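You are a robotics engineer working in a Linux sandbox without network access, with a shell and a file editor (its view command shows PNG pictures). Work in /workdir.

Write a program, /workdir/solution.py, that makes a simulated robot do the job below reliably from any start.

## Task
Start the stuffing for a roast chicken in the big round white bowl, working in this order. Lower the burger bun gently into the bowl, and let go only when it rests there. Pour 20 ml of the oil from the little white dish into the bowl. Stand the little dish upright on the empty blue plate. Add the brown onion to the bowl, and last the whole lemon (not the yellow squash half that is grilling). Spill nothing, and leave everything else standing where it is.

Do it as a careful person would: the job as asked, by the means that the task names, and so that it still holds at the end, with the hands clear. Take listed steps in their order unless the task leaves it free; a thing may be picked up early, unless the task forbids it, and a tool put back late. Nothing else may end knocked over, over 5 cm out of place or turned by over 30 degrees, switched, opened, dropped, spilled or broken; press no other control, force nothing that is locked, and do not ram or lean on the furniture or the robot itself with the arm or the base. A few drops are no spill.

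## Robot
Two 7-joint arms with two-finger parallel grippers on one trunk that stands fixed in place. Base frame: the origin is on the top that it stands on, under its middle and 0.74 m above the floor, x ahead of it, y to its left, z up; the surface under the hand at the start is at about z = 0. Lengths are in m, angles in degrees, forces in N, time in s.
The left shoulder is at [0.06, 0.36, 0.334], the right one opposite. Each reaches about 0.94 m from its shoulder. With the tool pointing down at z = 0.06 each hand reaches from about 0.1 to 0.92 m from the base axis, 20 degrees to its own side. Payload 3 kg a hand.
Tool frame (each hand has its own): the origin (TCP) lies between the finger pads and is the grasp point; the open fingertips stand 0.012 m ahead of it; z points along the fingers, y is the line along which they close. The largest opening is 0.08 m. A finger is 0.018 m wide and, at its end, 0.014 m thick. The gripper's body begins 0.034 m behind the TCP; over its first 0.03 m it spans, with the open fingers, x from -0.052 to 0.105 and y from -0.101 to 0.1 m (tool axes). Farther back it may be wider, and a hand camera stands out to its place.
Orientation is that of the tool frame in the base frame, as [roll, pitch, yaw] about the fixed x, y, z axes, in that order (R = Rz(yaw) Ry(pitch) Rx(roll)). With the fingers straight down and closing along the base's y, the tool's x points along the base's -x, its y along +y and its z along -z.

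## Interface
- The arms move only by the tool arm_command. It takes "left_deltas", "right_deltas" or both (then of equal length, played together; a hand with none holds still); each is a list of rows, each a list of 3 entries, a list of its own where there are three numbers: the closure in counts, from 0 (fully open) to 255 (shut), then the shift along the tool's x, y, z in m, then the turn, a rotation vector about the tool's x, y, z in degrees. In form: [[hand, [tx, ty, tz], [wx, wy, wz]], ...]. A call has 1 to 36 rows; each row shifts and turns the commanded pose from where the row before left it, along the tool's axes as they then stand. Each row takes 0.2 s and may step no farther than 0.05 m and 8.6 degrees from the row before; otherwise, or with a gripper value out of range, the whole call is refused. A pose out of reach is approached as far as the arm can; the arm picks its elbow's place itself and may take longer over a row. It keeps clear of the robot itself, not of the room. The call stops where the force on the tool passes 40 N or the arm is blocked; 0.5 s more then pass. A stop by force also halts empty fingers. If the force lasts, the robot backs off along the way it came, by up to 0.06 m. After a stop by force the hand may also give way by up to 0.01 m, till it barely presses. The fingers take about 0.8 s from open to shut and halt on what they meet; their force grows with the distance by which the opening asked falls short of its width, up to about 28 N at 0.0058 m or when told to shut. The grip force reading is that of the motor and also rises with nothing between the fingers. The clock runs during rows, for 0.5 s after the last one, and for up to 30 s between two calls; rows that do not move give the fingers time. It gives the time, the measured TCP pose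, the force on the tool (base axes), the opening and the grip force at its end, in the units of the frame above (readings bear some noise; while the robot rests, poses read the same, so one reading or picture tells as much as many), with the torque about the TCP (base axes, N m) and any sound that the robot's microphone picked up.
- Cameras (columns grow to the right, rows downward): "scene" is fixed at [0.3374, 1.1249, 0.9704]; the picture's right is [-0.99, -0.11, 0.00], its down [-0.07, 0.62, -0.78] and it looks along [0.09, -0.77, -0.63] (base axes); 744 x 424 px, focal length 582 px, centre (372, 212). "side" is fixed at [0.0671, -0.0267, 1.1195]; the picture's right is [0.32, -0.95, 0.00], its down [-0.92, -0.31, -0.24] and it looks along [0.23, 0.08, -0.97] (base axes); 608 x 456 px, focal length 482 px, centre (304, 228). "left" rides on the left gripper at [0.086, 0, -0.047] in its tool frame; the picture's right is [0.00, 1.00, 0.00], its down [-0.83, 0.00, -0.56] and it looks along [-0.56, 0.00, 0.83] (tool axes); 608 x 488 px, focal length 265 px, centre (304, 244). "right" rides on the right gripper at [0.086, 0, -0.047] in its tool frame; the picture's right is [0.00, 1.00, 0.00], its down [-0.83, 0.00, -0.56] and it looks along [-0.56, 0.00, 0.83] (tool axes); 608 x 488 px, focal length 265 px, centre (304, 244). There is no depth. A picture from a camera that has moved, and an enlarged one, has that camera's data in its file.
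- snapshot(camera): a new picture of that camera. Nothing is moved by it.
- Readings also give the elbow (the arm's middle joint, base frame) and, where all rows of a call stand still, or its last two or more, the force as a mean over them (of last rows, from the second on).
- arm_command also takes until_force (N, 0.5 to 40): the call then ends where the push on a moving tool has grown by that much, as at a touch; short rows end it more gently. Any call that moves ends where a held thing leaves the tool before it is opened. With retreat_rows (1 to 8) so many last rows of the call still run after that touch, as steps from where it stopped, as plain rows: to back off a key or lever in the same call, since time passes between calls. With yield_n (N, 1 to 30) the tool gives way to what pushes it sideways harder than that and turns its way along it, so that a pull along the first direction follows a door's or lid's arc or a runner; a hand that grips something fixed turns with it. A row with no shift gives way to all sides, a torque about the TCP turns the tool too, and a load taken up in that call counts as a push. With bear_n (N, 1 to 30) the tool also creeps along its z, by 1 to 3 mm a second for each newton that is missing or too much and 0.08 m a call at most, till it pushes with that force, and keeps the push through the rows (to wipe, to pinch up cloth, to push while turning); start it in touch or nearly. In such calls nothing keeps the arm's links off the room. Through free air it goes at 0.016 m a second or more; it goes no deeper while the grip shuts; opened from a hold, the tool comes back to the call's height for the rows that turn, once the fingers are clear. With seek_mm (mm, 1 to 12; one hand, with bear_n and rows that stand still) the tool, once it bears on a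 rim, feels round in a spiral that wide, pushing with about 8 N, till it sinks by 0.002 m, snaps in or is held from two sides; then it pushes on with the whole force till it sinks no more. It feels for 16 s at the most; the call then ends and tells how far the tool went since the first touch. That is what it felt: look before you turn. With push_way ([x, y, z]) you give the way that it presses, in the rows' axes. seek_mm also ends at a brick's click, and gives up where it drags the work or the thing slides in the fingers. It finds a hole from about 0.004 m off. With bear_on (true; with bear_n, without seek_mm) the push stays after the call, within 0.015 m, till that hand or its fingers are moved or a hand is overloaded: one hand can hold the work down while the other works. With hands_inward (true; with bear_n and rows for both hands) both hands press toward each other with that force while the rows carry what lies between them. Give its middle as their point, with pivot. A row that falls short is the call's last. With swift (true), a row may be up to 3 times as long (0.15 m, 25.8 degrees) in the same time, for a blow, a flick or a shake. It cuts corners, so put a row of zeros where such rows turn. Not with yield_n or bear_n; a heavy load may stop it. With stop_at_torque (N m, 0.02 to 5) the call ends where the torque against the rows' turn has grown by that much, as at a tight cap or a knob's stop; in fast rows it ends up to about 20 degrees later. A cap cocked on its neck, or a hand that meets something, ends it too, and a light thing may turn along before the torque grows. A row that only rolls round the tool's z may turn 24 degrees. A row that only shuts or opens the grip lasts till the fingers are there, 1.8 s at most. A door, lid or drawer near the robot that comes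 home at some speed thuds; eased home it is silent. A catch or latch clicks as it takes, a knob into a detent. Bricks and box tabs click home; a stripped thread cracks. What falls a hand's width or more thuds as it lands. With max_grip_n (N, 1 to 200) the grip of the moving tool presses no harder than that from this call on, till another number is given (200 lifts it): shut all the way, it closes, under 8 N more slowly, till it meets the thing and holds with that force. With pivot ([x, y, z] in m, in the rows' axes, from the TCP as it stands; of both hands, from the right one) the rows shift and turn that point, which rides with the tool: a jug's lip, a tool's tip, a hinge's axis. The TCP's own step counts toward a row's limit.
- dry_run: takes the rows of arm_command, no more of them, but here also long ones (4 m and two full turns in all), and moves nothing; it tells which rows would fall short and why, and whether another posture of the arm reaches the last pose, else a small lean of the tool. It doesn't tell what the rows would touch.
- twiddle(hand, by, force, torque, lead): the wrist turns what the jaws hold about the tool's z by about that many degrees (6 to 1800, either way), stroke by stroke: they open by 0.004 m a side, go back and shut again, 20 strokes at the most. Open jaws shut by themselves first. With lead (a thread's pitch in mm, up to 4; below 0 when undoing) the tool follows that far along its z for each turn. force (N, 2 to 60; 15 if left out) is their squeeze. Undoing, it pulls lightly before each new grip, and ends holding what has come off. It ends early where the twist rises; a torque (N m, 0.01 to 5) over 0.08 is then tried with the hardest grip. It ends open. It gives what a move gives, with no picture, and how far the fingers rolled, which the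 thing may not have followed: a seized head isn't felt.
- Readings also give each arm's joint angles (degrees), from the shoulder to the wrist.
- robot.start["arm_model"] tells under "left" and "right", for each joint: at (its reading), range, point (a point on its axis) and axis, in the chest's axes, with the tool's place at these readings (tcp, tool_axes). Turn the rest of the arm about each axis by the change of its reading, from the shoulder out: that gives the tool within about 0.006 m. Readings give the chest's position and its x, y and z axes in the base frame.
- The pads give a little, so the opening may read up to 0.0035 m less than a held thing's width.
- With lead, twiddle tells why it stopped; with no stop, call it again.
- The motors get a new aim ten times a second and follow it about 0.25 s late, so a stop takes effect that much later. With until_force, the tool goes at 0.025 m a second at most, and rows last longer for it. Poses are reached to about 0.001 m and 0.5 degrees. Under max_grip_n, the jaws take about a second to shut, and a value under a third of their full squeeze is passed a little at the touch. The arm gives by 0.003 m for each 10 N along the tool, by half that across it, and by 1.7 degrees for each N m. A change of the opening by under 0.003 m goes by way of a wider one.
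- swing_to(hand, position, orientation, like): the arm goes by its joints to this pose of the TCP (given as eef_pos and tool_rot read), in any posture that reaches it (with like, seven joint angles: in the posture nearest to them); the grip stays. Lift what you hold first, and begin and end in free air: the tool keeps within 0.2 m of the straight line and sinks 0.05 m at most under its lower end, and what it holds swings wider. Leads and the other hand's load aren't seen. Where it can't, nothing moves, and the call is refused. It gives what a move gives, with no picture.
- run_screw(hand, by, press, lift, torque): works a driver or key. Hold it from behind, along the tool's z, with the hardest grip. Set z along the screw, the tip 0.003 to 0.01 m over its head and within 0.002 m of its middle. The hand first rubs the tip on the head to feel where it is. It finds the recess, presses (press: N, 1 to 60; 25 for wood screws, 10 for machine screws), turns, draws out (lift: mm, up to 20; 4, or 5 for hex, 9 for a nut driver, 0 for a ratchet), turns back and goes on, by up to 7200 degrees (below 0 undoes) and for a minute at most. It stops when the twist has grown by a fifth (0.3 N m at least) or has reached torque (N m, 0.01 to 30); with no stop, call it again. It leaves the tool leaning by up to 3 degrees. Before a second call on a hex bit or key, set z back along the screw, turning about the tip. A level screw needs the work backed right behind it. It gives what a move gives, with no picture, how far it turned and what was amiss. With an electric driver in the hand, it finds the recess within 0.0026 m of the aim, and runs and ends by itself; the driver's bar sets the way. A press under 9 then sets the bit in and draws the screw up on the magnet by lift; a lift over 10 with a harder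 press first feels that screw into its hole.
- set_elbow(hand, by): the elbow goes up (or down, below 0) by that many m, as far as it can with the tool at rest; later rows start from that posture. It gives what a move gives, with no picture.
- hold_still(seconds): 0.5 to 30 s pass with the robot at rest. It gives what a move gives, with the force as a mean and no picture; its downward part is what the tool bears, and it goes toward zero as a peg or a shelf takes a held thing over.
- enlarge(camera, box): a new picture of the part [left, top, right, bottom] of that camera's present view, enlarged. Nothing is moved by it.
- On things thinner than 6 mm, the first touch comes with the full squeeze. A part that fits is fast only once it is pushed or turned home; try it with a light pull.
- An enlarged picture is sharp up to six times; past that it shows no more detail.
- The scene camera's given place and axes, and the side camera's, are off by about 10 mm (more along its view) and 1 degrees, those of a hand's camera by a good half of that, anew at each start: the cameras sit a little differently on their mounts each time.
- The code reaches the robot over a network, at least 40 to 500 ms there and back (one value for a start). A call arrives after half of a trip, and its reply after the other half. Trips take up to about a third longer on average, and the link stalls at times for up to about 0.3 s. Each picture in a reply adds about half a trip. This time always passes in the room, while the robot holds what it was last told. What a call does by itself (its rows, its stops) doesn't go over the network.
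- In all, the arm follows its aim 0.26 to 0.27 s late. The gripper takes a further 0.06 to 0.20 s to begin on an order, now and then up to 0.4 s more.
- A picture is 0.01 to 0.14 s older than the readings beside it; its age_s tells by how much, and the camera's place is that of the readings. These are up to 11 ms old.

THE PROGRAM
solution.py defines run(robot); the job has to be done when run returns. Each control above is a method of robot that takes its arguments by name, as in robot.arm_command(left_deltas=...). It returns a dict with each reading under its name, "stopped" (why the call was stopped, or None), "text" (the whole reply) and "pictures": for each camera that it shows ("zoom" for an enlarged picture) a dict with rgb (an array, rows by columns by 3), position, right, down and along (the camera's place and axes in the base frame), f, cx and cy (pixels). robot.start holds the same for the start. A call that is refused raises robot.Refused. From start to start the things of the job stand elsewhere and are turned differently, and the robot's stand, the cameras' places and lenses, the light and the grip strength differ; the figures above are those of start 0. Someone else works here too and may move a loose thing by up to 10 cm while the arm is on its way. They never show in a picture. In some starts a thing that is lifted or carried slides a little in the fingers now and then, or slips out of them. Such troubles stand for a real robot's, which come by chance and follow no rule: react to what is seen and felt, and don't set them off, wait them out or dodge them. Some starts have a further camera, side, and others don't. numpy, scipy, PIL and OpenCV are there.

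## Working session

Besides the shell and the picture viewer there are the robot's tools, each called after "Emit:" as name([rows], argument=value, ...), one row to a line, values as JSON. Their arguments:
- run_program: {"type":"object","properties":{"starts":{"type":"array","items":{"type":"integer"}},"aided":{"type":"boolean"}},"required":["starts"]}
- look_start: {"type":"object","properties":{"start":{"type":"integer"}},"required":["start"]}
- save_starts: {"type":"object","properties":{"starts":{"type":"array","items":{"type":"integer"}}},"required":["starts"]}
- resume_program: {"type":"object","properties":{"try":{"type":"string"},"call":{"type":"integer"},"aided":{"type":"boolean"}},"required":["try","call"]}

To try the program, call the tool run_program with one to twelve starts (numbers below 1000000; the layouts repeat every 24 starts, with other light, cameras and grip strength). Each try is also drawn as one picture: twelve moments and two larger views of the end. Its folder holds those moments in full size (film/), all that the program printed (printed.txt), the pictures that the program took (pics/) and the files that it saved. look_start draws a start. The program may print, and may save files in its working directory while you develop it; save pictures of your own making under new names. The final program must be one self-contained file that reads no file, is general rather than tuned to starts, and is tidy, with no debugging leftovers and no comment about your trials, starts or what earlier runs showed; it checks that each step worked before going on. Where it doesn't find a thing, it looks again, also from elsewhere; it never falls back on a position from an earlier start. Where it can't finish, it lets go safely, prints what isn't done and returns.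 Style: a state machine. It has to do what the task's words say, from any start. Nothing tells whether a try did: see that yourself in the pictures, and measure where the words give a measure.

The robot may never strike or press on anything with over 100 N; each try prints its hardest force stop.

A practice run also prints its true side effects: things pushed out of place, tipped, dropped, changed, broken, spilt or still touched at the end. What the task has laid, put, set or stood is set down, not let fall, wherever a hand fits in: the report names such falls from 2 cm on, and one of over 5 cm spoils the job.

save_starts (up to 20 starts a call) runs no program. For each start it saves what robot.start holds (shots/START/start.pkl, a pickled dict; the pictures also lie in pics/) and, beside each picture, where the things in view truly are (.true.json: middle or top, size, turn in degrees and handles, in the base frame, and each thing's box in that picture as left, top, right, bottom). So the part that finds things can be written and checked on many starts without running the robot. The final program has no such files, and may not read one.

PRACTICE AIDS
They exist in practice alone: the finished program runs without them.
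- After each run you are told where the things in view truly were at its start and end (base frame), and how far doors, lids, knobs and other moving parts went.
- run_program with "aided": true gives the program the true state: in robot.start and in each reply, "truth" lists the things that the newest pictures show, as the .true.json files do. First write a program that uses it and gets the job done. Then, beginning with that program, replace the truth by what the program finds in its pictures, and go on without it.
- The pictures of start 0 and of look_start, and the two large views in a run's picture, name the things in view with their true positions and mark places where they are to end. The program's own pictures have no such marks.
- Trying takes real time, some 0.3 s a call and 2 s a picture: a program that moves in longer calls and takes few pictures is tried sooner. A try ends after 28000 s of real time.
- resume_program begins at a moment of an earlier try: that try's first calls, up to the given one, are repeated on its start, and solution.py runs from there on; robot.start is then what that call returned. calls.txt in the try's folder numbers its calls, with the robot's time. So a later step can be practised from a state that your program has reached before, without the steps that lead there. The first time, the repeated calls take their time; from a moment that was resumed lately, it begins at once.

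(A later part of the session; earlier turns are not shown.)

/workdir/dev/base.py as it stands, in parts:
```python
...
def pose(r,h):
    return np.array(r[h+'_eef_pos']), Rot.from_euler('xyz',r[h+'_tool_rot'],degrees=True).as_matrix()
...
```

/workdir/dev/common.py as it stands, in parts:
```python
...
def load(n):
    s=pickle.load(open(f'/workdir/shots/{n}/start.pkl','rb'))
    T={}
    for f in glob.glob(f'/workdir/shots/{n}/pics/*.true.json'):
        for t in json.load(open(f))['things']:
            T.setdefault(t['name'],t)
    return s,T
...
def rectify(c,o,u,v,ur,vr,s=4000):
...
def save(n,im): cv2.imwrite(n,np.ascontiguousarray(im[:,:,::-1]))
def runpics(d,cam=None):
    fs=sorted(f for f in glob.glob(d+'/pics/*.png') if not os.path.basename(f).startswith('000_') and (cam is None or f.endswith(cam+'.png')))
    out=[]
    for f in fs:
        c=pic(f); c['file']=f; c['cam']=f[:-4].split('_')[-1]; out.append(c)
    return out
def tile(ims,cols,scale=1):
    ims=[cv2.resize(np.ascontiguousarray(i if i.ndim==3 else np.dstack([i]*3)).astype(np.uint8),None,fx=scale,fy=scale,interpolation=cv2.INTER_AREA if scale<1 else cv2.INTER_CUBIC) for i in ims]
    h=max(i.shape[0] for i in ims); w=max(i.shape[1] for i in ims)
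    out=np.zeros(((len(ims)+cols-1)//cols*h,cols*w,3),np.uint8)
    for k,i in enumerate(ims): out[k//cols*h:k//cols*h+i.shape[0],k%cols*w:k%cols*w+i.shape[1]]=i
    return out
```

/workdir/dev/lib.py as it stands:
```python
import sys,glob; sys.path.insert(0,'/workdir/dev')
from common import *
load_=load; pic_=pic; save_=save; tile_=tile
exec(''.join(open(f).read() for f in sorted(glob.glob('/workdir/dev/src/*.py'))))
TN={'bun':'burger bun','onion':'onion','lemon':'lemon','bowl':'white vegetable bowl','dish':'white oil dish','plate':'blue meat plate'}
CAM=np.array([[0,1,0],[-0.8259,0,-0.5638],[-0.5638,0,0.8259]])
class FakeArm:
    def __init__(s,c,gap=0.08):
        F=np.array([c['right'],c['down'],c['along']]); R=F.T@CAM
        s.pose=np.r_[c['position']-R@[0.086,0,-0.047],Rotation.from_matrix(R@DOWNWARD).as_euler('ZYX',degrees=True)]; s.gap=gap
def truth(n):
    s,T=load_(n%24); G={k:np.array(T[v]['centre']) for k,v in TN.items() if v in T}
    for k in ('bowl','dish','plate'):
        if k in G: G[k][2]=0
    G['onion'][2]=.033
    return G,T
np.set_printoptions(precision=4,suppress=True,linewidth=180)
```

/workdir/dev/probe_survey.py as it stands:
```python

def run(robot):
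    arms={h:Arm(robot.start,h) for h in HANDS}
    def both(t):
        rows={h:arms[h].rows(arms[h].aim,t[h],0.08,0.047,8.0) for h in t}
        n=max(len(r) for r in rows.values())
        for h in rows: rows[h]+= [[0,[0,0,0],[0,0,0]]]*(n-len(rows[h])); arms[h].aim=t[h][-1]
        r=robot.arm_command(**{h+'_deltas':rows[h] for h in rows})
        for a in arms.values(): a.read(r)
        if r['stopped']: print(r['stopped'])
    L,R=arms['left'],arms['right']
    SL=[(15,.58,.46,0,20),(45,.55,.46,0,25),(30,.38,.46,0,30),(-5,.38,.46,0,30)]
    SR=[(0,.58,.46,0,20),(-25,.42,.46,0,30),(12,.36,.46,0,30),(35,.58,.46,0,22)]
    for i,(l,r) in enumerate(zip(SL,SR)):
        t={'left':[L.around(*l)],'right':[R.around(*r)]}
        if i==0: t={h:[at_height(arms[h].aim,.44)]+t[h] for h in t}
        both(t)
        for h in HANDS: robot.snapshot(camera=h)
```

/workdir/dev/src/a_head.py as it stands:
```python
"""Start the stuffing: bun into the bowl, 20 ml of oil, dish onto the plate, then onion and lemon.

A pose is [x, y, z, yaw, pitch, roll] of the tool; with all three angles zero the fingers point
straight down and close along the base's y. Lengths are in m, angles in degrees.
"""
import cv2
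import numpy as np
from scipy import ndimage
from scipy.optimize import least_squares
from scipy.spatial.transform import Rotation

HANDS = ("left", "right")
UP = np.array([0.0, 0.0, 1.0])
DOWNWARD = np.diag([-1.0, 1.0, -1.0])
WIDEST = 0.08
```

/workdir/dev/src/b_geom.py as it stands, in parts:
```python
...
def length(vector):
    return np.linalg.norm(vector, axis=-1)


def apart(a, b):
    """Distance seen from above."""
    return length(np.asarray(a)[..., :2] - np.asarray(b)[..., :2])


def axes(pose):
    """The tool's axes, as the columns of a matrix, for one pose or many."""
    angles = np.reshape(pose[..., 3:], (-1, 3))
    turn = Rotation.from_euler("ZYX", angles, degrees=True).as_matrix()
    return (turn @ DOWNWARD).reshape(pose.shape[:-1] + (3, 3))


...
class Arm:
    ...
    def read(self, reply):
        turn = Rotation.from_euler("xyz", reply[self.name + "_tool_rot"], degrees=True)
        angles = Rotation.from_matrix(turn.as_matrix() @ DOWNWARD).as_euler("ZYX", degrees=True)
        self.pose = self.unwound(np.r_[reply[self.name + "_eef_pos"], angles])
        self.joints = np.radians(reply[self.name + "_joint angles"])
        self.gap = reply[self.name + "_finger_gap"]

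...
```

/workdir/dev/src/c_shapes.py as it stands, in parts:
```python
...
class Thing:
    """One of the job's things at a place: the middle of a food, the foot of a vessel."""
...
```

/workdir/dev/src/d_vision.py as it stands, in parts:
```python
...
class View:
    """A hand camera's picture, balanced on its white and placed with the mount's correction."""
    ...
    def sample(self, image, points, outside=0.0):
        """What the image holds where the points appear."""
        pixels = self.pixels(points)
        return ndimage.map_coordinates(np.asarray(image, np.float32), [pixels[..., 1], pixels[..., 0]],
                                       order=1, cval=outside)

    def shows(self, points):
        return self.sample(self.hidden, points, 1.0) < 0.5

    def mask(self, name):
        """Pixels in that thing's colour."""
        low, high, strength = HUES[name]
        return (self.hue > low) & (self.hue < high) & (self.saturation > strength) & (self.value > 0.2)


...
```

```bash
cd /workdir && cat > dev/src/e_mount.py <<'E'


PAD_OUTLINE = np.array([(9, 9.2, -6), (9, 8.8, 9.1), (9, -1.2, 9), (-5, -0.2, 10.7), (-9, 0.2, -5.9),
                        (-9, 8.6, -5.9), (8, 8.5, -5.7)]) / 1000.0        # tool axes, from the finger's face


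def mount_correction(picture, arm, brightest):
    """How far a hand camera sits from its given place, told by where the dark finger pads appear.

    brightest is the per-pixel maximum of several of its pictures, which clears the background.
    """
    view = View(picture)
    shares = np.linspace(0.1, 0.9, 9)[:, None, None]
    ends = np.array([0, 1, 4, 5])
    edge = (PAD_OUTLINE[ends] * (1 - shares) + PAD_OUTLINE[ends + 1] * shares).reshape(-1, 3)
    along = np.tile(PAD_OUTLINE[ends + 1] - PAD_OUTLINE[ends], (len(shares), 1))
    points, outward = [], []
    for side in (-1, 1):
        def placed(local):
            return arm.pose[:3] + ((local + [0, arm.gap / 2, 0]) * [1, side, 1]) @ axes(arm.pose).T
        tangent = view.pixels(placed(edge + along * 0.01)) - view.pixels(placed(edge))
        points.append(placed(edge))
        outward.append(side * tangent[:, ::-1] * [-1, 1] / length(tangent)[:, None])
    points, outward = np.concatenate(points), np.concatenate(outward)
    best = np.zeros(3)
    for step, count, width in ((0.002, 12, 3.0), (0.0007, 4, 1.5), (0.0002, 4, 1.0)):
        shade = cv2.GaussianBlur(np.sqrt(brightest.astype(np.float32)), (0, 0), width)
        grid = best + step * (np.indices((2 * count + 1,) * 3).reshape(3, -1).T - count)
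        pixels = view.pixels(points - (grid @ view.frame)[:, None])
        outer, inner = (ndimage.map_coordinates(shade, (pixels + way * width * outward).T[::-1], order=1)
                        for way in (1, -1))
        best = grid[np.argmax((outer - inner).mean(0))]
    return best
E
cat > dev/t6.py <<'E'
exec(open('/workdir/dev/lib.py').read())
import time
M=pickle.load(open('dev/mount.pkl','rb')); E=[]; K={}
pad=CAM@(np.array([0,0,0])-[0.086,0,-0.047])
for k,m in M.items():
    P=runpics(glob.glob(f'runs/01[23]_start{k[0]}')[0],k[1]); b=np.max([p['rgb'].mean(2) for p in P],0)
    t=time.time(); c=mount_correction(P[-1],FakeArm(P[-1]),b); K[k]=c
    eff=m[:3]+np.cross(m[3:],pad); E.append(c-eff)
    print(k,(c*1000).round(1),((c-eff)*1000).round(1),'%.1f'%(time.time()-t))
print(np.mean(E,0)*1000,np.std(E,0)*1000,'mean corr',np.mean(list(K.values()),0)*1000, 'tool',np.mean(E,0)@CAM*1000)
E
python3 dev/t6.py
```

```text
(15, 'left') [-2.5 -1.1  7.2] [-0.8 -0.9  1.1] 1.4
(15, 'right') [ 0.3  3.5 -3.8] [ 0.6  0.1 -0.1] 0.7
(22, 'left') [ 2.3  4.9 20.2] [-1.9  0.4  0.2] 0.7
(22, 'right') [-7.3 -0.2  1.6] [ 2.  -1.9 -0.5] 1.3
(25, 'left') [4.  0.7 3.7] [-1.4 -2.   0.7] 0.6
(25, 'right') [ 2.9  6.4 -5.1] [ 4.1 -0.8 -2.2] 0.6
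(26, 'left') [ 6.9  1.7 -4.2] [-1.1  1.1 -0.1] 1.2
(26, 'right') [5.8 1.3 4.5] [ 1.3 -1.1 -0.2] 0.6
(28, 'left') [-1.1 -1.5 -1.1] [-1.7  0.1  0.4] 0.7
(28, 'right') [-5.1 -1.6 -2.8] [ 2.2 -1.9  0.1] 0.9
(31, 'left') [-0.9  4.7  6.9] [-1.5 -1.8  0. ] 0.7
(31, 'right') [ 1.8  3.1 -3.6] [ 2.1 -0.9  0.1] 0.6
(32, 'left') [-1.5 -1.6 -7.1] [-0.2  0.7  0.6] 1.2
(32, 'right') [-2.  -0.2 -7.1] [ 1.9 -0.1 -0.1] 0.6
(33, 'left') [1.4 5.5 0.6] [-1.2 -1.5  1.2] 0.3
(33, 'right') [-0.7 -0.9  5.1] [ 0.7 -0.5 -0.1] 0.3
(36, 'left') [-8.3 -1.5  4.6] [-1.7  0.4 -0.7] 0.3
(36, 'right') [-0.9  3.1  7.8] [ 2.3 -0.   0.7] 0.4
(37, 'left') [  5.5  -0.5 -12.5] [-0.9 -1.1  0.9] 0.3
(37, 'right') [-1.8 -0.9 -2.6] [0.8 0.3 0.3] 0.6
(40, 'left') [0.5 8.5 7.8] [-1.8 -3.2  0.3] 0.5
(40, 'right') [1.5 4.  6.2] [ 1.1 -0.3 -0.1] 1.2
(41, 'left') [-4.7 -4.2 -0.4] [-1.8  1.1  1. ] 0.6
(41, 'right') [ 1.8  3.3 -0.9] [ 0.9 -0.5  0.3] 0.6
[ 0.1678 -0.5949  0.1698] [1.6817 1.0586 0.6867] mean corr [-0.0875  1.5208  1.0417] tool [0.3956 0.1678 0.4757]
```

```bash
cd /workdir && cat > dev/src/f_room.py <<'E'


# ---------------------------------------------------------------- the room

def bare(view):
    """Pixels of empty table or floor: wide, even patches that are neither black nor coloured."""
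    smooth = np.log(cv2.medianBlur(view.colour, 5) + 0.05)
    warmth = cv2.GaussianBlur(smooth[..., 0] + smooth[..., 1] - 2 * smooth[..., 2], (0, 0), 1.2)
    rough = (np.hypot(*np.gradient(smooth[..., 1])) > 0.016) | (np.hypot(*np.gradient(warmth)) > 0.012)
    plain = ~rough & (view.value > 0.25) & (view.saturation < 0.35) & (view.hidden == 0)
    patches, _ = ndimage.label(ndimage.binary_opening(plain, iterations=2))
    wide = np.bincount(patches.ravel()) > 1500
    wide[0] = False
    return wide[patches]
E
cat > dev/t7.py <<'E'
exec(open('/workdir/dev/lib.py').read())
ims=[]
for d in sorted(glob.glob('runs/013_*'))[:int(sys.argv[2])][int(sys.argv[1]):]:
    for c in runpics(d,'right'):
        v=View(c,arm=FakeArm(c)); b=bare(v); im=c['rgb'].copy(); im[~b]=im[~b]*0.6+np.array([100,0,0]); ims.append(im[:400])
save('dev/v.png',tile(ims,4,.75))
E
python3 dev/t7.py 0 4
```

```text
(no output)
```

View /workdir/dev/v.png

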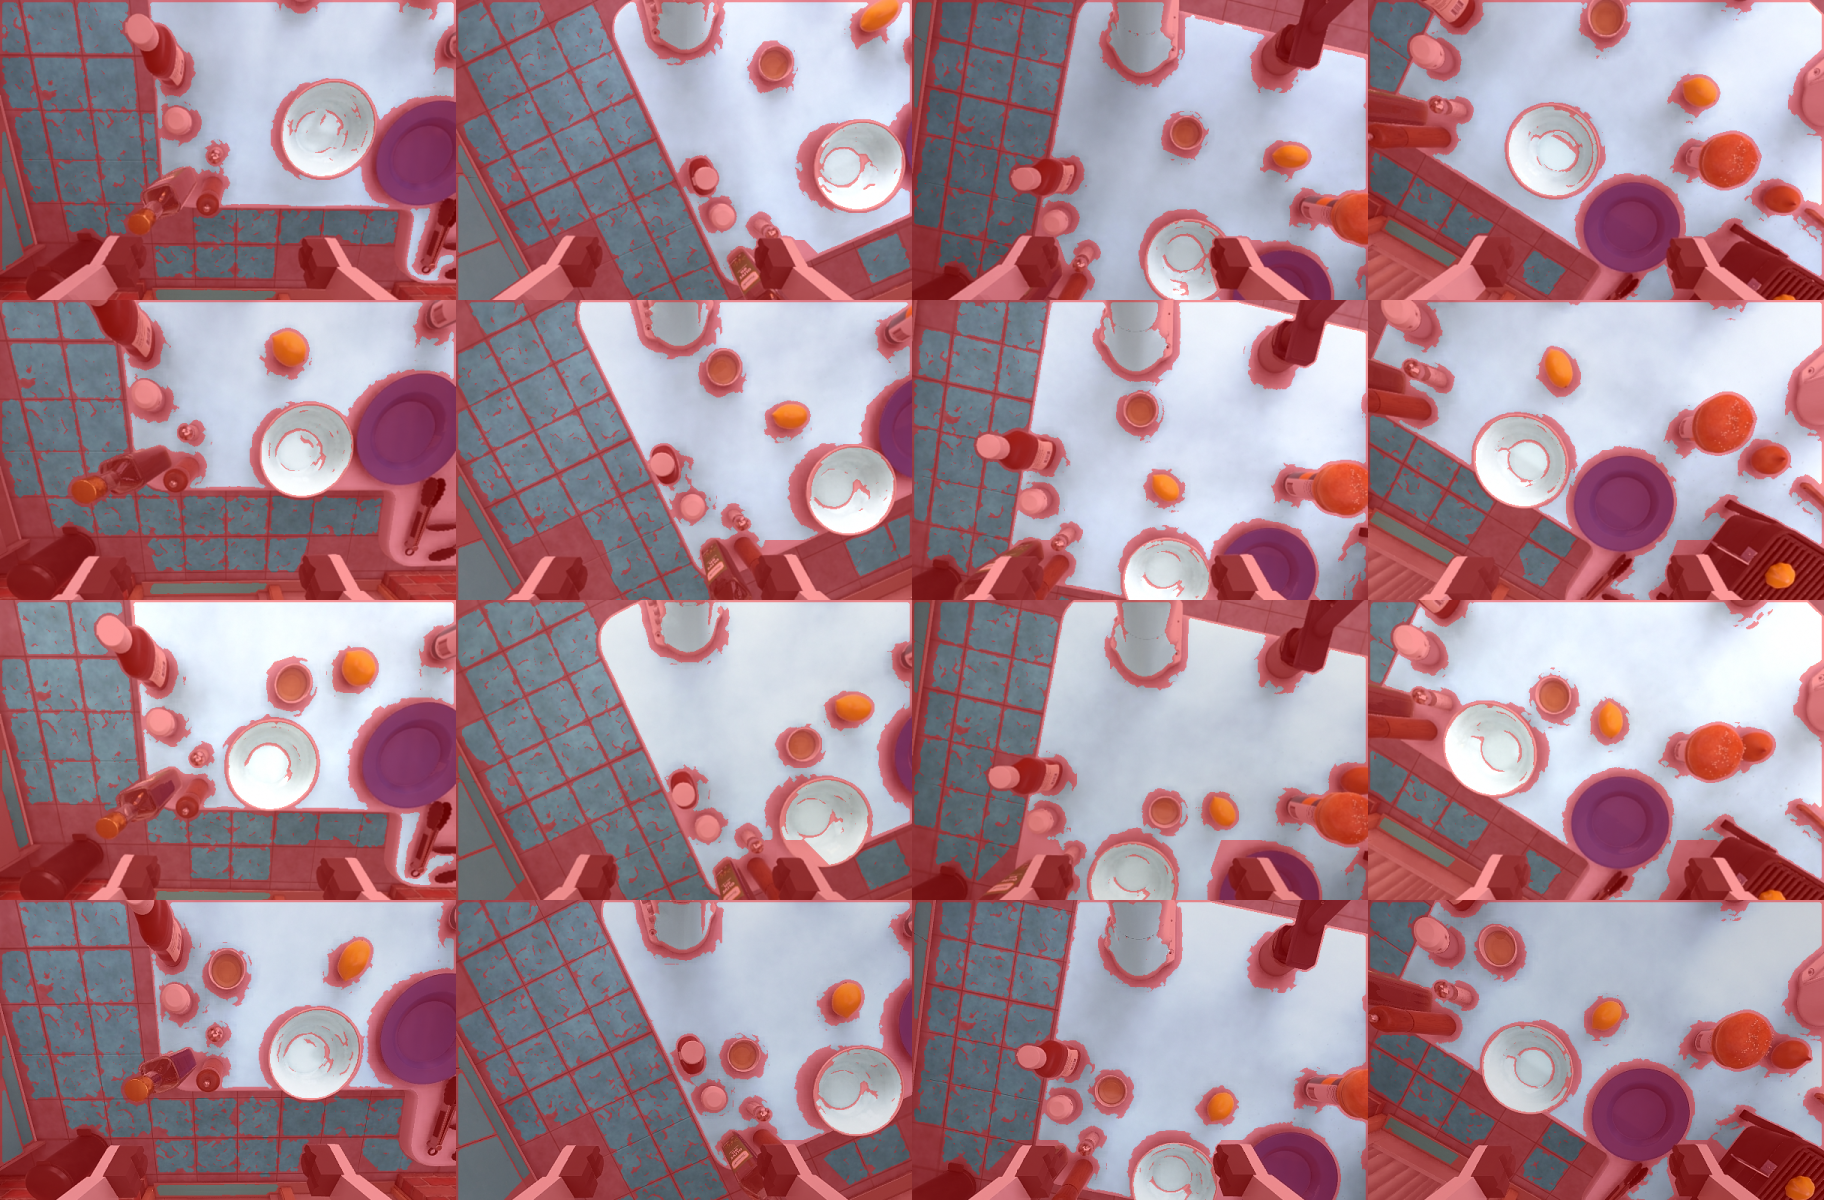

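```bash
cd /workdir && cat > dev/src/f_room.py <<'E'


# ---------------------------------------------------------------- the room

def bare(view):
    """Pixels of empty table, floor or plate: wide, even patches that are neither black nor warm."""
    smooth = np.log(cv2.medianBlur(view.colour, 5) + 0.05)
    warmth = cv2.GaussianBlur(smooth[..., 0] + smooth[..., 1] - 2 * smooth[..., 2], (0, 0), 1.2)
    rough = (np.hypot(*np.gradient(smooth[..., 1])) > 0.018) | (np.hypot(*np.gradient(warmth)) > 0.014)
    plain = ~rough & (view.value > 0.25) & (view.saturation < 0.35) | view.mask("plate")
    patches, _ = ndimage.label(ndimage.binary_opening(plain & (view.hidden == 0), iterations=2))
    wide = np.bincount(patches.ravel()) > 1000
    wide[0] = False
    return cv2.morphologyEx(wide[patches].astype(np.uint8), cv2.MORPH_CLOSE, np.ones((9, 9)))


class Clutter:
    """Everything else on the table: the space that no picture shows to be empty."""

    CORNER, CELL, CELLS = np.array([0.15, -0.9, 0.025]), 0.01, (80, 165, 30)

    def __init__(self, views, things):
        points = self.CORNER + self.CELL * np.moveaxis(np.indices(self.CELLS), 0, -1)
        seen, empty = np.zeros(self.CELLS, int), np.zeros(self.CELLS, bool)
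        for view in views:
            seen += view.shows(points)
            empty |= view.sample(bare(view), points) > 0.99
        for thing in things:
            top = thing.at[2] + thing.shape.outline[:, 1].max()
            size = max(thing.shape.radius, thing.shape.outline[-1, 1])
            empty |= (apart(points, thing.at) < size + 0.022) & (points[..., 2] < top + 0.08)
        parts, _ = ndimage.label(ndimage.binary_opening((seen >= 2) & ~empty, np.ones((2, 2, 2))))
        self.solid = np.isin(parts, parts[..., :3]) & (parts > 0)
        self.field = ndimage.distance_transform_edt(~self.solid) * self.CELL

    def distance(self, points):
        cells = np.moveaxis((points - self.CORNER) / self.CELL, -1, 0)
        beyond = length(np.moveaxis(cells, 0, -1) - np.clip(np.moveaxis(cells, 0, -1), 0, np.array(self.CELLS) - 1))
        return np.hypot(ndimage.map_coordinates(self.field, cells, order=1, mode="nearest"), beyond * self.CELL)
E
cat >> dev/lib.py <<'E'
def survey_views(d):
    P=runpics(d)[:8]; V=[]
    for h in HANDS:
        Q=[p for p in P if p['cam']==h]; c=mount_correction(Q[-1],FakeArm(Q[-1]),np.max([p['rgb'].mean(2) for p in Q],0))
        V+=[View(p,c,FakeArm(p)) for p in Q]
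    return V
def heightmap(C,G=None,T=None):
    H=np.where(C.solid.any(2),(C.solid*np.arange(1,C.CELLS[2]+1)).max(2)*.01+.015,0)
    im=cv2.applyColorMap((H/.32*255).clip(0,255).astype(np.uint8),cv2.COLORMAP_TURBO)[:,:,::-1].copy(); im[H==0]=235
    im=cv2.resize(im,None,fx=4,fy=4,interpolation=cv2.INTER_NEAREST)
    px=lambda p:(int(((p[1]-C.CORNER[1])/.01+.5)*4),int(((p[0]-C.CORNER[0])/.01+.5)*4))
    for k,g in (G or {}).items(): cv2.circle(im,px(g),int(SHAPES[k].radius*400),(0,0,0),1)
    for k,t in (T or {}).items():
        if 'size' in t and k not in TN.values() and 'foot_top_z' in t: cv2.putText(im,'%d'%(100*t['foot_top_z'][1]),px(t['centre']),0,.4,(255,0,255)); cv2.circle(im,px(t['centre']),2,(255,0,255),-1)
    return im
E
cat > dev/t7.py <<'E'
exec(open('/workdir/dev/lib.py').read())
import time
ims=[]
for d in sorted(glob.glob('runs/013_*'))[:9]:
    n=int(d.split('start')[1]); G,T=truth(n); V=survey_views(d); t=time.time()
    C=Clutter(V,[Thing(k,g) for k,g in G.items()]); print(time.time()-t)
    ims.append(heightmap(C,G,T))
save('dev/v.png',tile(ims,3,1))
E
python3 dev/t7.py
```

```text
0.7442898750305176
0.6926743984222412
0.7148690223693848
0.6721596717834473
0.6600439548492432
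1.3261866569519043
0.7070672512054443
0.642444372177124
0.6406149864196777
```

View /workdir/dev/v.png

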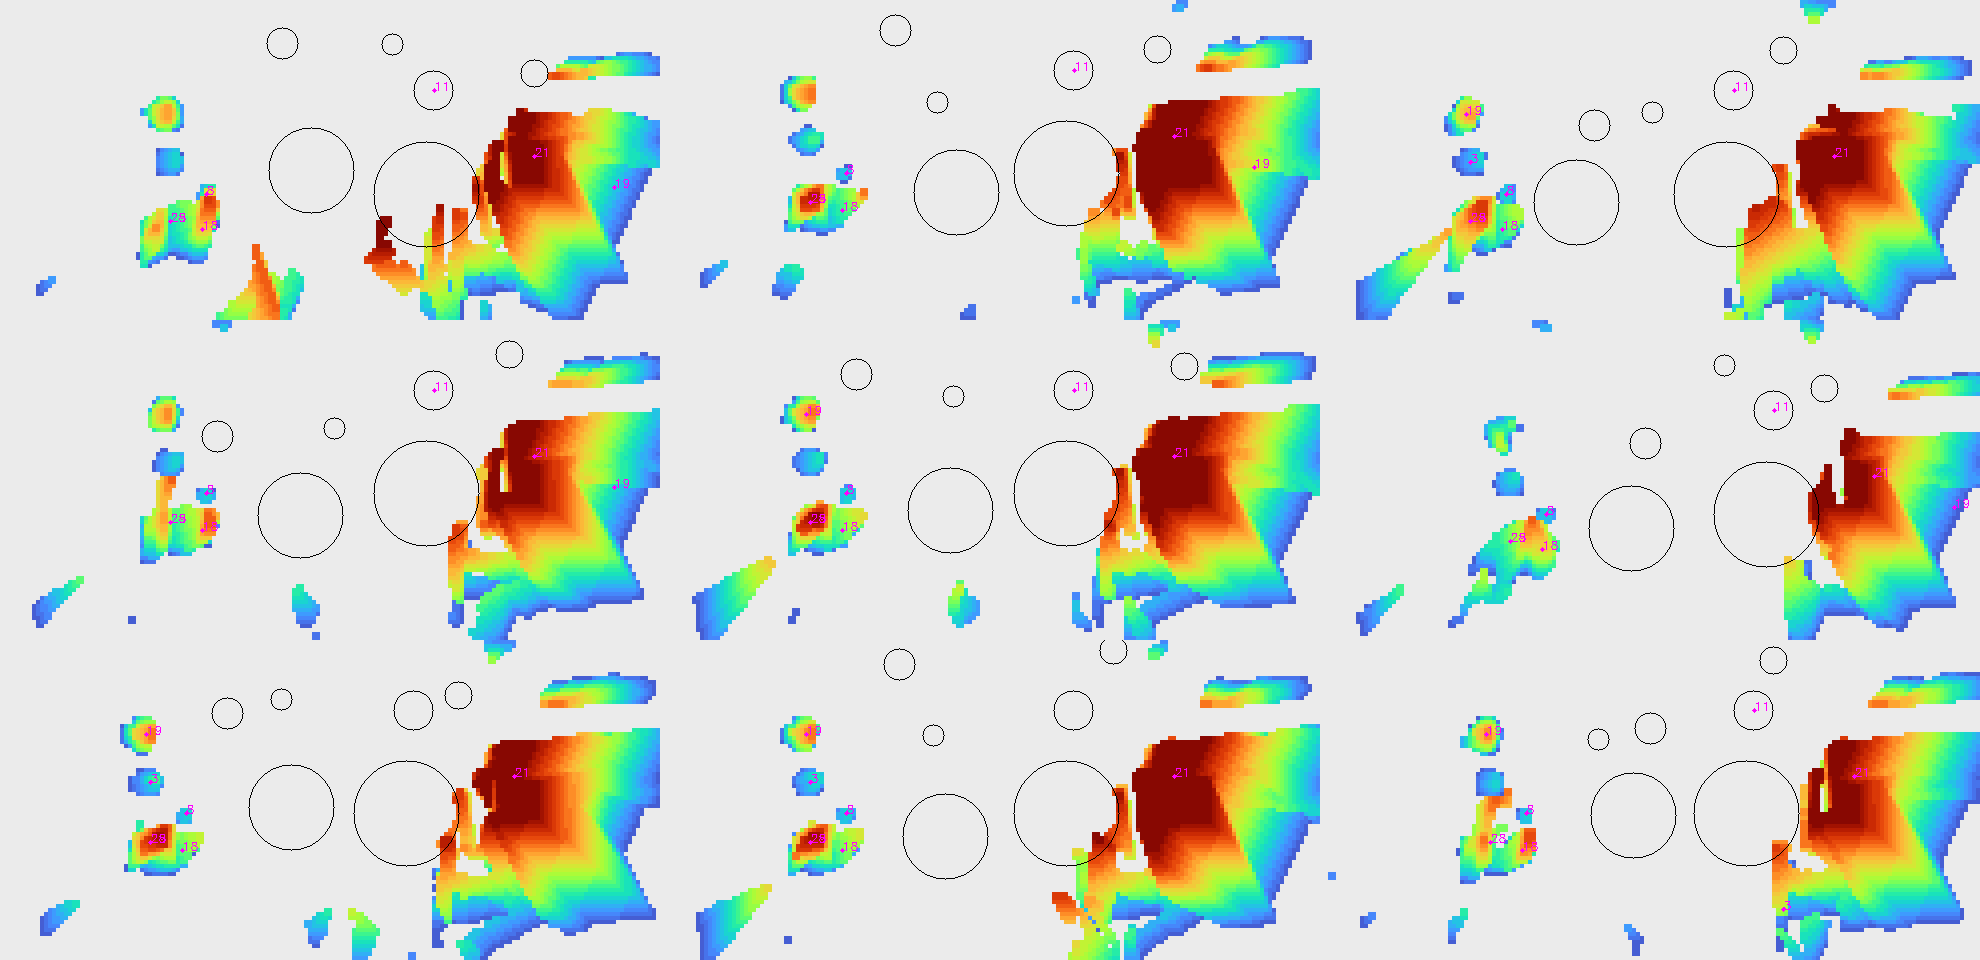

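```bash
cd /workdir && python3 - <<'E'
s=open('dev/probe_survey.py').read()
import re
s=re.sub(r"    SL=.*\n    SR=.*\n","""    SL=[(15,.58,.46,0,20),(45,.55,.46,0,25),(30,.38,.46,0,30),(-5,.38,.46,0,30),(0,.62,.48,165,0),(28,.66,.46,150,0)]
    SR=[(12,.36,.46,0,30),(-25,.42,.46,0,30),(0,.58,.46,0,20),(35,.58,.46,0,22),(20,.64,.46,140,0),(-14,.6,.5,165,0)]
""",s)
open('dev/probe_survey.py','w').write(s)
E
sed -i 's/P=runpics(d)\[:8\]/P=runpics(d)[:12]/' dev/lib.py
cat dev/src/a_head.py dev/src/b_geom.py dev/probe_survey.py > solution.py
```

```text
(no output)
```

Emit:
run_program(starts=[49,55,57,65,63], aided=true)

```text
start 49: the program ran to its end; ended at 23 s after 18 calls; force stops 0; side effects: none; picture: runs/014_start49/film.png
truly, at the start (base frame, m): burger bun middle [0.37, 0.178, 0.138]; white vegetable bowl middle [0.572, -0.127, 0.033], turned -1.0 degrees; white oil dish middle [0.254, -0.199, 0.015], turned -41.0 degrees; blue meat plate middle [0.63, 0.16, 0.013], turned -90.0 degrees; onion middle [0.329, 0.43, 0.039], turned -18.0 degrees; lemon middle [0.255, 0.077, 0.029]; yellow squash half middle [0.537, 0.43, 0.209], turned -90.0 degrees; thick chicken breast middle [0.608, 0.535, 0.216]; cast iron grate middle [0.615, 0.632, 0.193], turned -85.0 degrees; chicken strip middle [0.598, 0.658, 0.206]; drink can middle [0.37, 0.18, 0.058], turned -90.0 degrees; gas grill middle [0.615, 0.632, 0.103], turned -85.0 degrees; lid middle [0.7, -0.48, 0.282], turned -70.0 degrees; flat chicken breast middle [0.616, 0.741, 0.21]; barbecue sauce bottle flip lid middle [0.43, -0.49, 0.2], turned to -0.0 degrees (shut 0.0, open 150.0); pepper mill middle [0.72, -0.4, 0.09], turned -90.0 degrees
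truly, at the end (base frame, m): burger bun middle [0.37, 0.178, 0.138]; white vegetable bowl middle [0.572, -0.127, 0.033], turned -1.0 degrees; white oil dish middle [0.254, -0.199, 0.015], turned -41.0 degrees; blue meat plate middle [0.63, 0.16, 0.013], turned -90.0 degrees; onion middle [0.329, 0.43, 0.039], turned -18.0 degrees; lemon middle [0.255, 0.077, 0.029]; lid middle [0.7, -0.48, 0.282], turned -70.0 degrees; barbecue sauce bottle flip lid middle [0.43, -0.49, 0.2], turned to -0.0 degrees (shut 0.0, open 150.0); olive oil bottle middle [0.7, -0.48, 0.144], turned -70.0 degrees; pepper mill middle [0.72, -0.4, 0.09], turned -90.0 degrees
truly, parts that move: barbecue sauce bottle flip lid turns from 0 (shut) to 150 (open) degrees: -0 at the start, -0 to -0 on the way, -0 at the end; dial turns from 0 (shut) to 355 (open) degrees: 0 at the start, 0 to 0 on the way, 0 at the end

start 55: the program ran to its end; ended at 23 s after 18 calls; force stops 0; side effects: none; picture: runs/014_start55/film.png
truly, at the start (base frame, m): burger bun middle [0.32, 0.178, 0.138]; white vegetable bowl middle [0.634, -0.153, 0.033], turned 171.0 degrees; white oil dish middle [0.435, -0.361, 0.015], turned -7.0 degrees; blue meat plate middle [0.58, 0.16, 0.013], turned -90.0 degrees; onion middle [0.23, 0.369, 0.039], turned 123.0 degrees; lemon middle [0.417, -0.069, 0.029]; yellow squash half middle [0.487, 0.43, 0.209], turned -90.0 degrees; lid middle [0.65, -0.48, 0.282], turned -70.0 degrees; thick chicken breast middle [0.558, 0.535, 0.216]; pepper mill middle [0.67, -0.4, 0.09], turned -90.0 degrees; olive oil bottle middle [0.65, -0.48, 0.144], turned -70.0 degrees; cast iron grate middle [0.565, 0.632, 0.193], turned -85.0 degrees; salt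 shaker middle [0.58, -0.39, 0.044], turned -90.0 degrees; chicken strip middle [0.548, 0.658, 0.206]; barbecue sauce bottle flip lid middle [0.38, -0.49, 0.2], turned to -0.0 degrees (shut 0.0, open 150.0); short tongs middle [0.818, 0.254, 0.019], turned 175.0 degrees
truly, at the end (base frame, m): burger bun middle [0.32, 0.178, 0.138]; white vegetable bowl middle [0.634, -0.153, 0.033], turned 171.0 degrees; white oil dish middle [0.435, -0.361, 0.015], turned -7.0 degrees; blue meat plate middle [0.58, 0.16, 0.013], turned -90.0 degrees; onion middle [0.23, 0.369, 0.039], turned 123.0 degrees; lemon middle [0.417, -0.069, 0.029]; lid middle [0.65, -0.48, 0.282], turned -70.0 degrees; olive oil bottle middle [0.65, -0.48, 0.144], turned -70.0 degrees; barbecue sauce bottle flip lid middle [0.38, -0.49, 0.2], turned to -0.0 degrees (shut 0.0, open 150.0); pepper mill middle [0.67, -0.4, 0.09], turned -90.0 degrees
truly, parts that move: barbecue sauce bottle flip lid turns from 0 (shut) to 150 (open) degrees: -0 at the start, -0 to -0 on the way, -0 at the end; dial turns from 0 (shut) to 355 (open) degrees: 0 at the start, 0 to 0 on the way, 0 at the end

start 57: the program ran to its end; ended at 20 s after 18 calls; force stops 0; side effects: none; picture: runs/014_start57/film.png
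truly, at the start (base frame, m): burger bun middle [0.37, 0.228, 0.138]; white vegetable bowl middle [0.667, -0.127, 0.033], turned 77.0 degrees; white oil dish middle [0.453, -0.092, 0.015], turned 133.0 degrees; blue meat plate middle [0.63, 0.21, 0.013], turned -90.0 degrees; onion middle [0.316, 0.357, 0.039], turned -98.0 degrees; lemon middle [0.258, 0.105, 0.029]; yellow squash half middle [0.537, 0.48, 0.209], turned -90.0 degrees; lid middle [0.7, -0.43, 0.282], turned -70.0 degrees; pepper mill middle [0.72, -0.35, 0.09], turned -90.0 degrees; drink can middle [0.37, 0.23, 0.058], turned -90.0 degrees; thick chicken breast middle [0.608, 0.585, 0.216]; salt shaker middle [0.63, -0.34, 0.044], turned -90.0 degrees; olive oil bottle middle [0.7, -0.43, 0.144], turned -70.0 degrees; barbecue sauce bottle flip lid middle [0.43, -0.44, 0.2], turned to -0.0 degrees (shut 0.0, open 150.0); dial middle [0.55, -0.43, 0.048], turned to 0.0 degrees (shut 0.0, open 355.0); cast iron grate middle [0.615, 0.682, 0.193], turned -85.0 degrees
truly, at the end (base frame, m): burger bun middle [0.37, 0.228, 0.138]; white vegetable bowl middle [0.667, -0.127, 0.033], turned 77.0 degrees; white oil dish middle [0.453, -0.092, 0.015], turned 133.0 degrees; blue meat plate middle [0.63, 0.21, 0.013], turned -90.0 degrees; onion middle [0.316, 0.357, 0.039], turned -98.0 degrees; lemon middle [0.258, 0.105, 0.029]; lid middle [0.7, -0.43, 0.282], turned -70.0 degrees; barbecue sauce bottle flip lid middle [0.43, -0.44, 0.2], turned to -0.0 degrees (shut 0.0, open 150.0); olive oil bottle middle [0.7, -0.43, 0.144], turned -70.0 degrees
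truly, parts that move: barbecue sauce bottle flip lid turns from 0 (shut) to 150 (open) degrees: -0 at the start, -0 to -0 on the way, -0 at the end; dial turns from 0 (shut) to 355 (open) degrees: 0 at the start, 0 to 0 on the way, 0 at the end

start 65: the program ran to its end; ended at 23 s after 18 calls; force stops 0; side effects: none; picture: runs/014_start65/film.png
truly, at the start (base frame, m): burger bun middle [0.37, 0.028, 0.138]; white vegetable bowl middle [0.606, -0.328, 0.033], turned -82.0 degrees; white oil dish middle [0.34, -0.501, 0.015], turned 114.0 degrees; blue meat plate middle [0.63, 0.01, 0.013], turned -90.0 degrees; onion middle [0.227, 0.299, 0.039], turned -115.0 degrees; lemon middle [0.365, -0.278, 0.029]; barbecue sauce bottle flip lid middle [0.43, -0.64, 0.2], turned to -0.0 degrees (shut 0.0, open 150.0); yellow squash half middle [0.537, 0.28, 0.209], turned -90.0 degrees; barbecue sauce bottle middle [0.43, -0.64, 0.098], turned -10.0 degrees; lid middle [0.7, -0.63, 0.282], turned -70.0 degrees; dial middle [0.55, -0.63, 0.048], turned to 0.0 degrees (shut 0.0, open 355.0); salt shaker middle [0.63, -0.54, 0.044], turned -90.0 degrees; thick chicken breast middle [0.608, 0.385, 0.216]; olive oil bottle middle [0.7, -0.63, 0.144], turned -70.0 degrees; kitchen timer middle [0.55, -0.63, 0.017], turned -90.0 degrees; pepper mill middle [0.72, -0.55, 0.09], turned -90.0 degrees
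truly, at the end (base frame, m): burger bun middle [0.37, 0.028, 0.138]; white vegetable bowl middle [0.606, -0.328, 0.033], turned -82.0 degrees; white oil dish middle [0.34, -0.501, 0.015], turned 114.0 degrees; blue meat plate middle [0.63, 0.01, 0.013], turned -90.0 degrees; onion middle [0.227, 0.299, 0.039], turned -115.0 degrees; lemon middle [0.365, -0.278, 0.029]; lid middle [0.7, -0.63, 0.282], turned -70.0 degrees; yellow squash half middle [0.537, 0.28, 0.209], turned -90.0 degrees; barbecue sauce bottle flip lid middle [0.43, -0.64, 0.2], turned to -0.0 degrees (shut 0.0, open 150.0); olive oil bottle middle [0.7, -0.63, 0.144], turned -70.0 degrees; thick chicken breast middle [0.608, 0.385, 0.216]; pepper mill middle [0.72, -0.55, 0.09], turned -90.0 degrees
truly, parts that move: barbecue sauce bottle flip lid turns from 0 (shut) to 150 (open) degrees: -0 at the start, -0 to -0 on the way, -0 at the end; dial turns from 0 (shut) to 355 (open) degrees: 0 at the start, 0 to 0 on the way, 0 at the end

start 63: the program ran to its end; ended at 24 s after 18 calls; force stops 0; side effects: none; picture: runs/014_start63/film.png
truly, at the start (base frame, m): burger bun middle [0.37, 0.228, 0.138]; white vegetable bowl middle [0.651, -0.12, 0.033], turned 163.0 degrees; white oil dish middle [0.285, -0.424, 0.015], turned 62.0 degrees; blue meat plate middle [0.63, 0.21, 0.013], turned -90.0 degrees; onion middle [0.338, 0.42, 0.039], turned -7.0 degrees; lemon middle [0.348, 0.143, 0.029]; lid middle [0.7, -0.43, 0.282], turned -70.0 degrees; yellow squash half middle [0.537, 0.48, 0.209], turned -90.0 degrees; olive oil bottle middle [0.7, -0.43, 0.144], turned -70.0 degrees; drink can middle [0.37, 0.23, 0.058], turned -90.0 degrees; pepper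 mill middle [0.72, -0.35, 0.09], turned -90.0 degrees; barbecue sauce bottle flip lid middle [0.43, -0.44, 0.2], turned to -0.0 degrees (shut 0.0, open 150.0); salt shaker middle [0.63, -0.34, 0.044], turned -90.0 degrees; thick chicken breast middle [0.608, 0.585, 0.216]; dial middle [0.55, -0.43, 0.048], turned to 0.0 degrees (shut 0.0, open 355.0); barbecue sauce bottle middle [0.43, -0.44, 0.098], turned -10.0 degrees
truly, at the end (base frame, m): burger bun middle [0.37, 0.228, 0.138]; white vegetable bowl middle [0.651, -0.12, 0.033], turned 163.0 degrees; white oil dish middle [0.285, -0.424, 0.015], turned 62.0 degrees; blue meat plate middle [0.63, 0.21, 0.013], turned -90.0 degrees; onion middle [0.338, 0.42, 0.039], turned -7.0 degrees; lemon middle [0.348, 0.143, 0.029]; lid middle [0.7, -0.43, 0.282], turned -70.0 degrees; barbecue sauce bottle flip lid middle [0.43, -0.44, 0.2], turned to -0.0 degrees (shut 0.0, open 150.0); olive oil bottle middle [0.7, -0.43, 0.144], turned -70.0 degrees
truly, parts that move: barbecue sauce bottle flip lid turns from 0 (shut) to 150 (open) degrees: -0 at the start, -0 to -0 on the way, -0 at the end; dial turns from 0 (shut) to 355 (open) degrees: 0 at the start, 0 to 0 on the way, 0 at the end
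```

```bash
cd /workdir && python3 - <<'E'
s=open('dev/src/f_room.py').read()
s=s.replace('''    patches, _ = ndimage.label(ndimage.binary_opening(plain & (view.hidden == 0), iterations=2))
    wide = np.bincount(patches.ravel()) > 1000
    wide[0] = False
''','''    patches, count = ndimage.label(ndimage.binary_opening(plain & (view.hidden == 0), iterations=2))
    red, green, blue = (ndimage.mean(view.colour[..., k], patches, np.arange(count + 1)) for k in range(3))
    wide = (np.bincount(patches.ravel()) > 1000) & ((green > 0.8) & (red < 1.1 * blue) | (red < 0.92 * blue))
    wide[0] = False
''')
s=s.replace("Pixels of empty table, floor or plate: wide, even patches that are neither black nor warm.","Pixels of empty table, floor or plate: wide, even patches that are white or bluish.")
open('dev/src/f_room.py','w').write(s)
E
sed -i "s/runs\/013_\*'))\[:9\]/runs\/014_*'))/" dev/t7.py; python3 dev/t7.py; cp dev/v.png dev/v1.png
cat > dev/t8.py <<'E'
exec(open('/workdir/dev/lib.py').read())
ims=[]
for c in runpics(sys.argv[1])[:12]:
    v=View(c,arm=FakeArm(c)); b=bare(v)>0; im=c['rgb'].copy(); im[~b]=im[~b]*0.6+np.array([100,0,0]); ims.append(im[:440])
save('dev/v.png',tile(ims,4,.7))
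E
python3 dev/t8.py runs/014_start57
```

```text
1.6812937259674072
1.4127576351165771
1.303407907485962
1.3067724704742432
1.420844316482544
```

View /workdir/dev/v1.png

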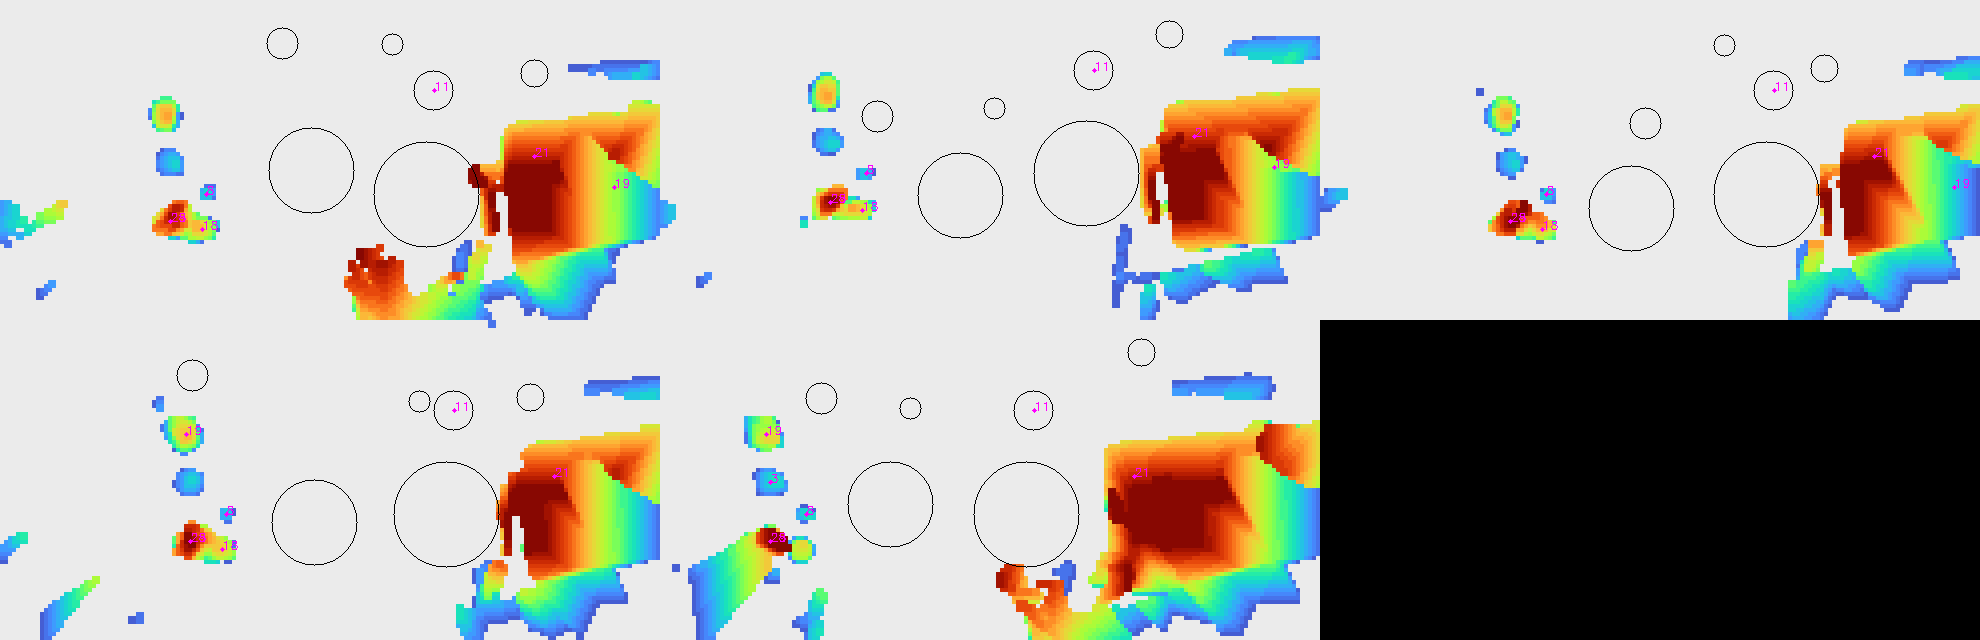

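View /workdir/dev/v.png

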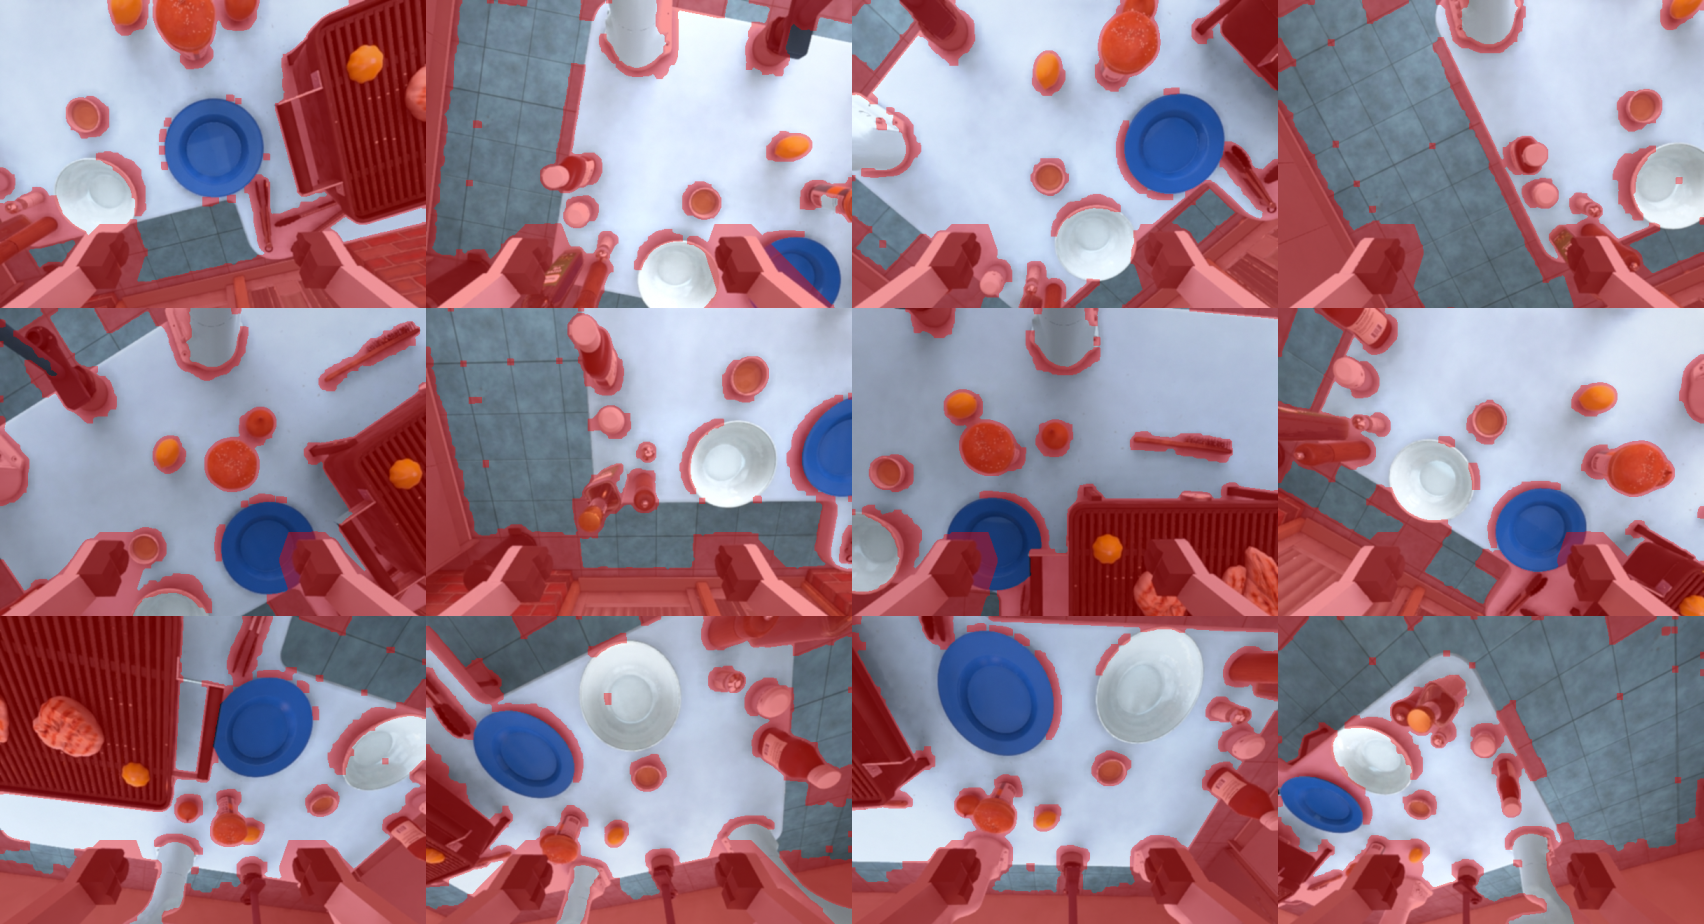

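```bash
cd /workdir && cat > dev/t5.py <<'E'
exec(open('/workdir/dev/lib.py').read())
P=runpics('runs/013_start28','left'); c=mount_correction(P[-1],FakeArm(P[-1]),np.max([p['rgb'].mean(2) for p in P],0))
ims=[]
for k in (0,3):
    p=dict(P[k]); a=FakeArm(p); R=axes(a.pose); p['position']=p['position']+c@np.array([p['right'],p['down'],p['along']])
    ims.append(rectify(p,a.pose[:3]+R@[0.0105,0,0],R[:,1],R[:,2],(0.02,0.11),(-0.045,0.02),9000))
save('dev/v.png',tile(ims,2))
E
python3 dev/t5.py
```

```text
(no output)
```

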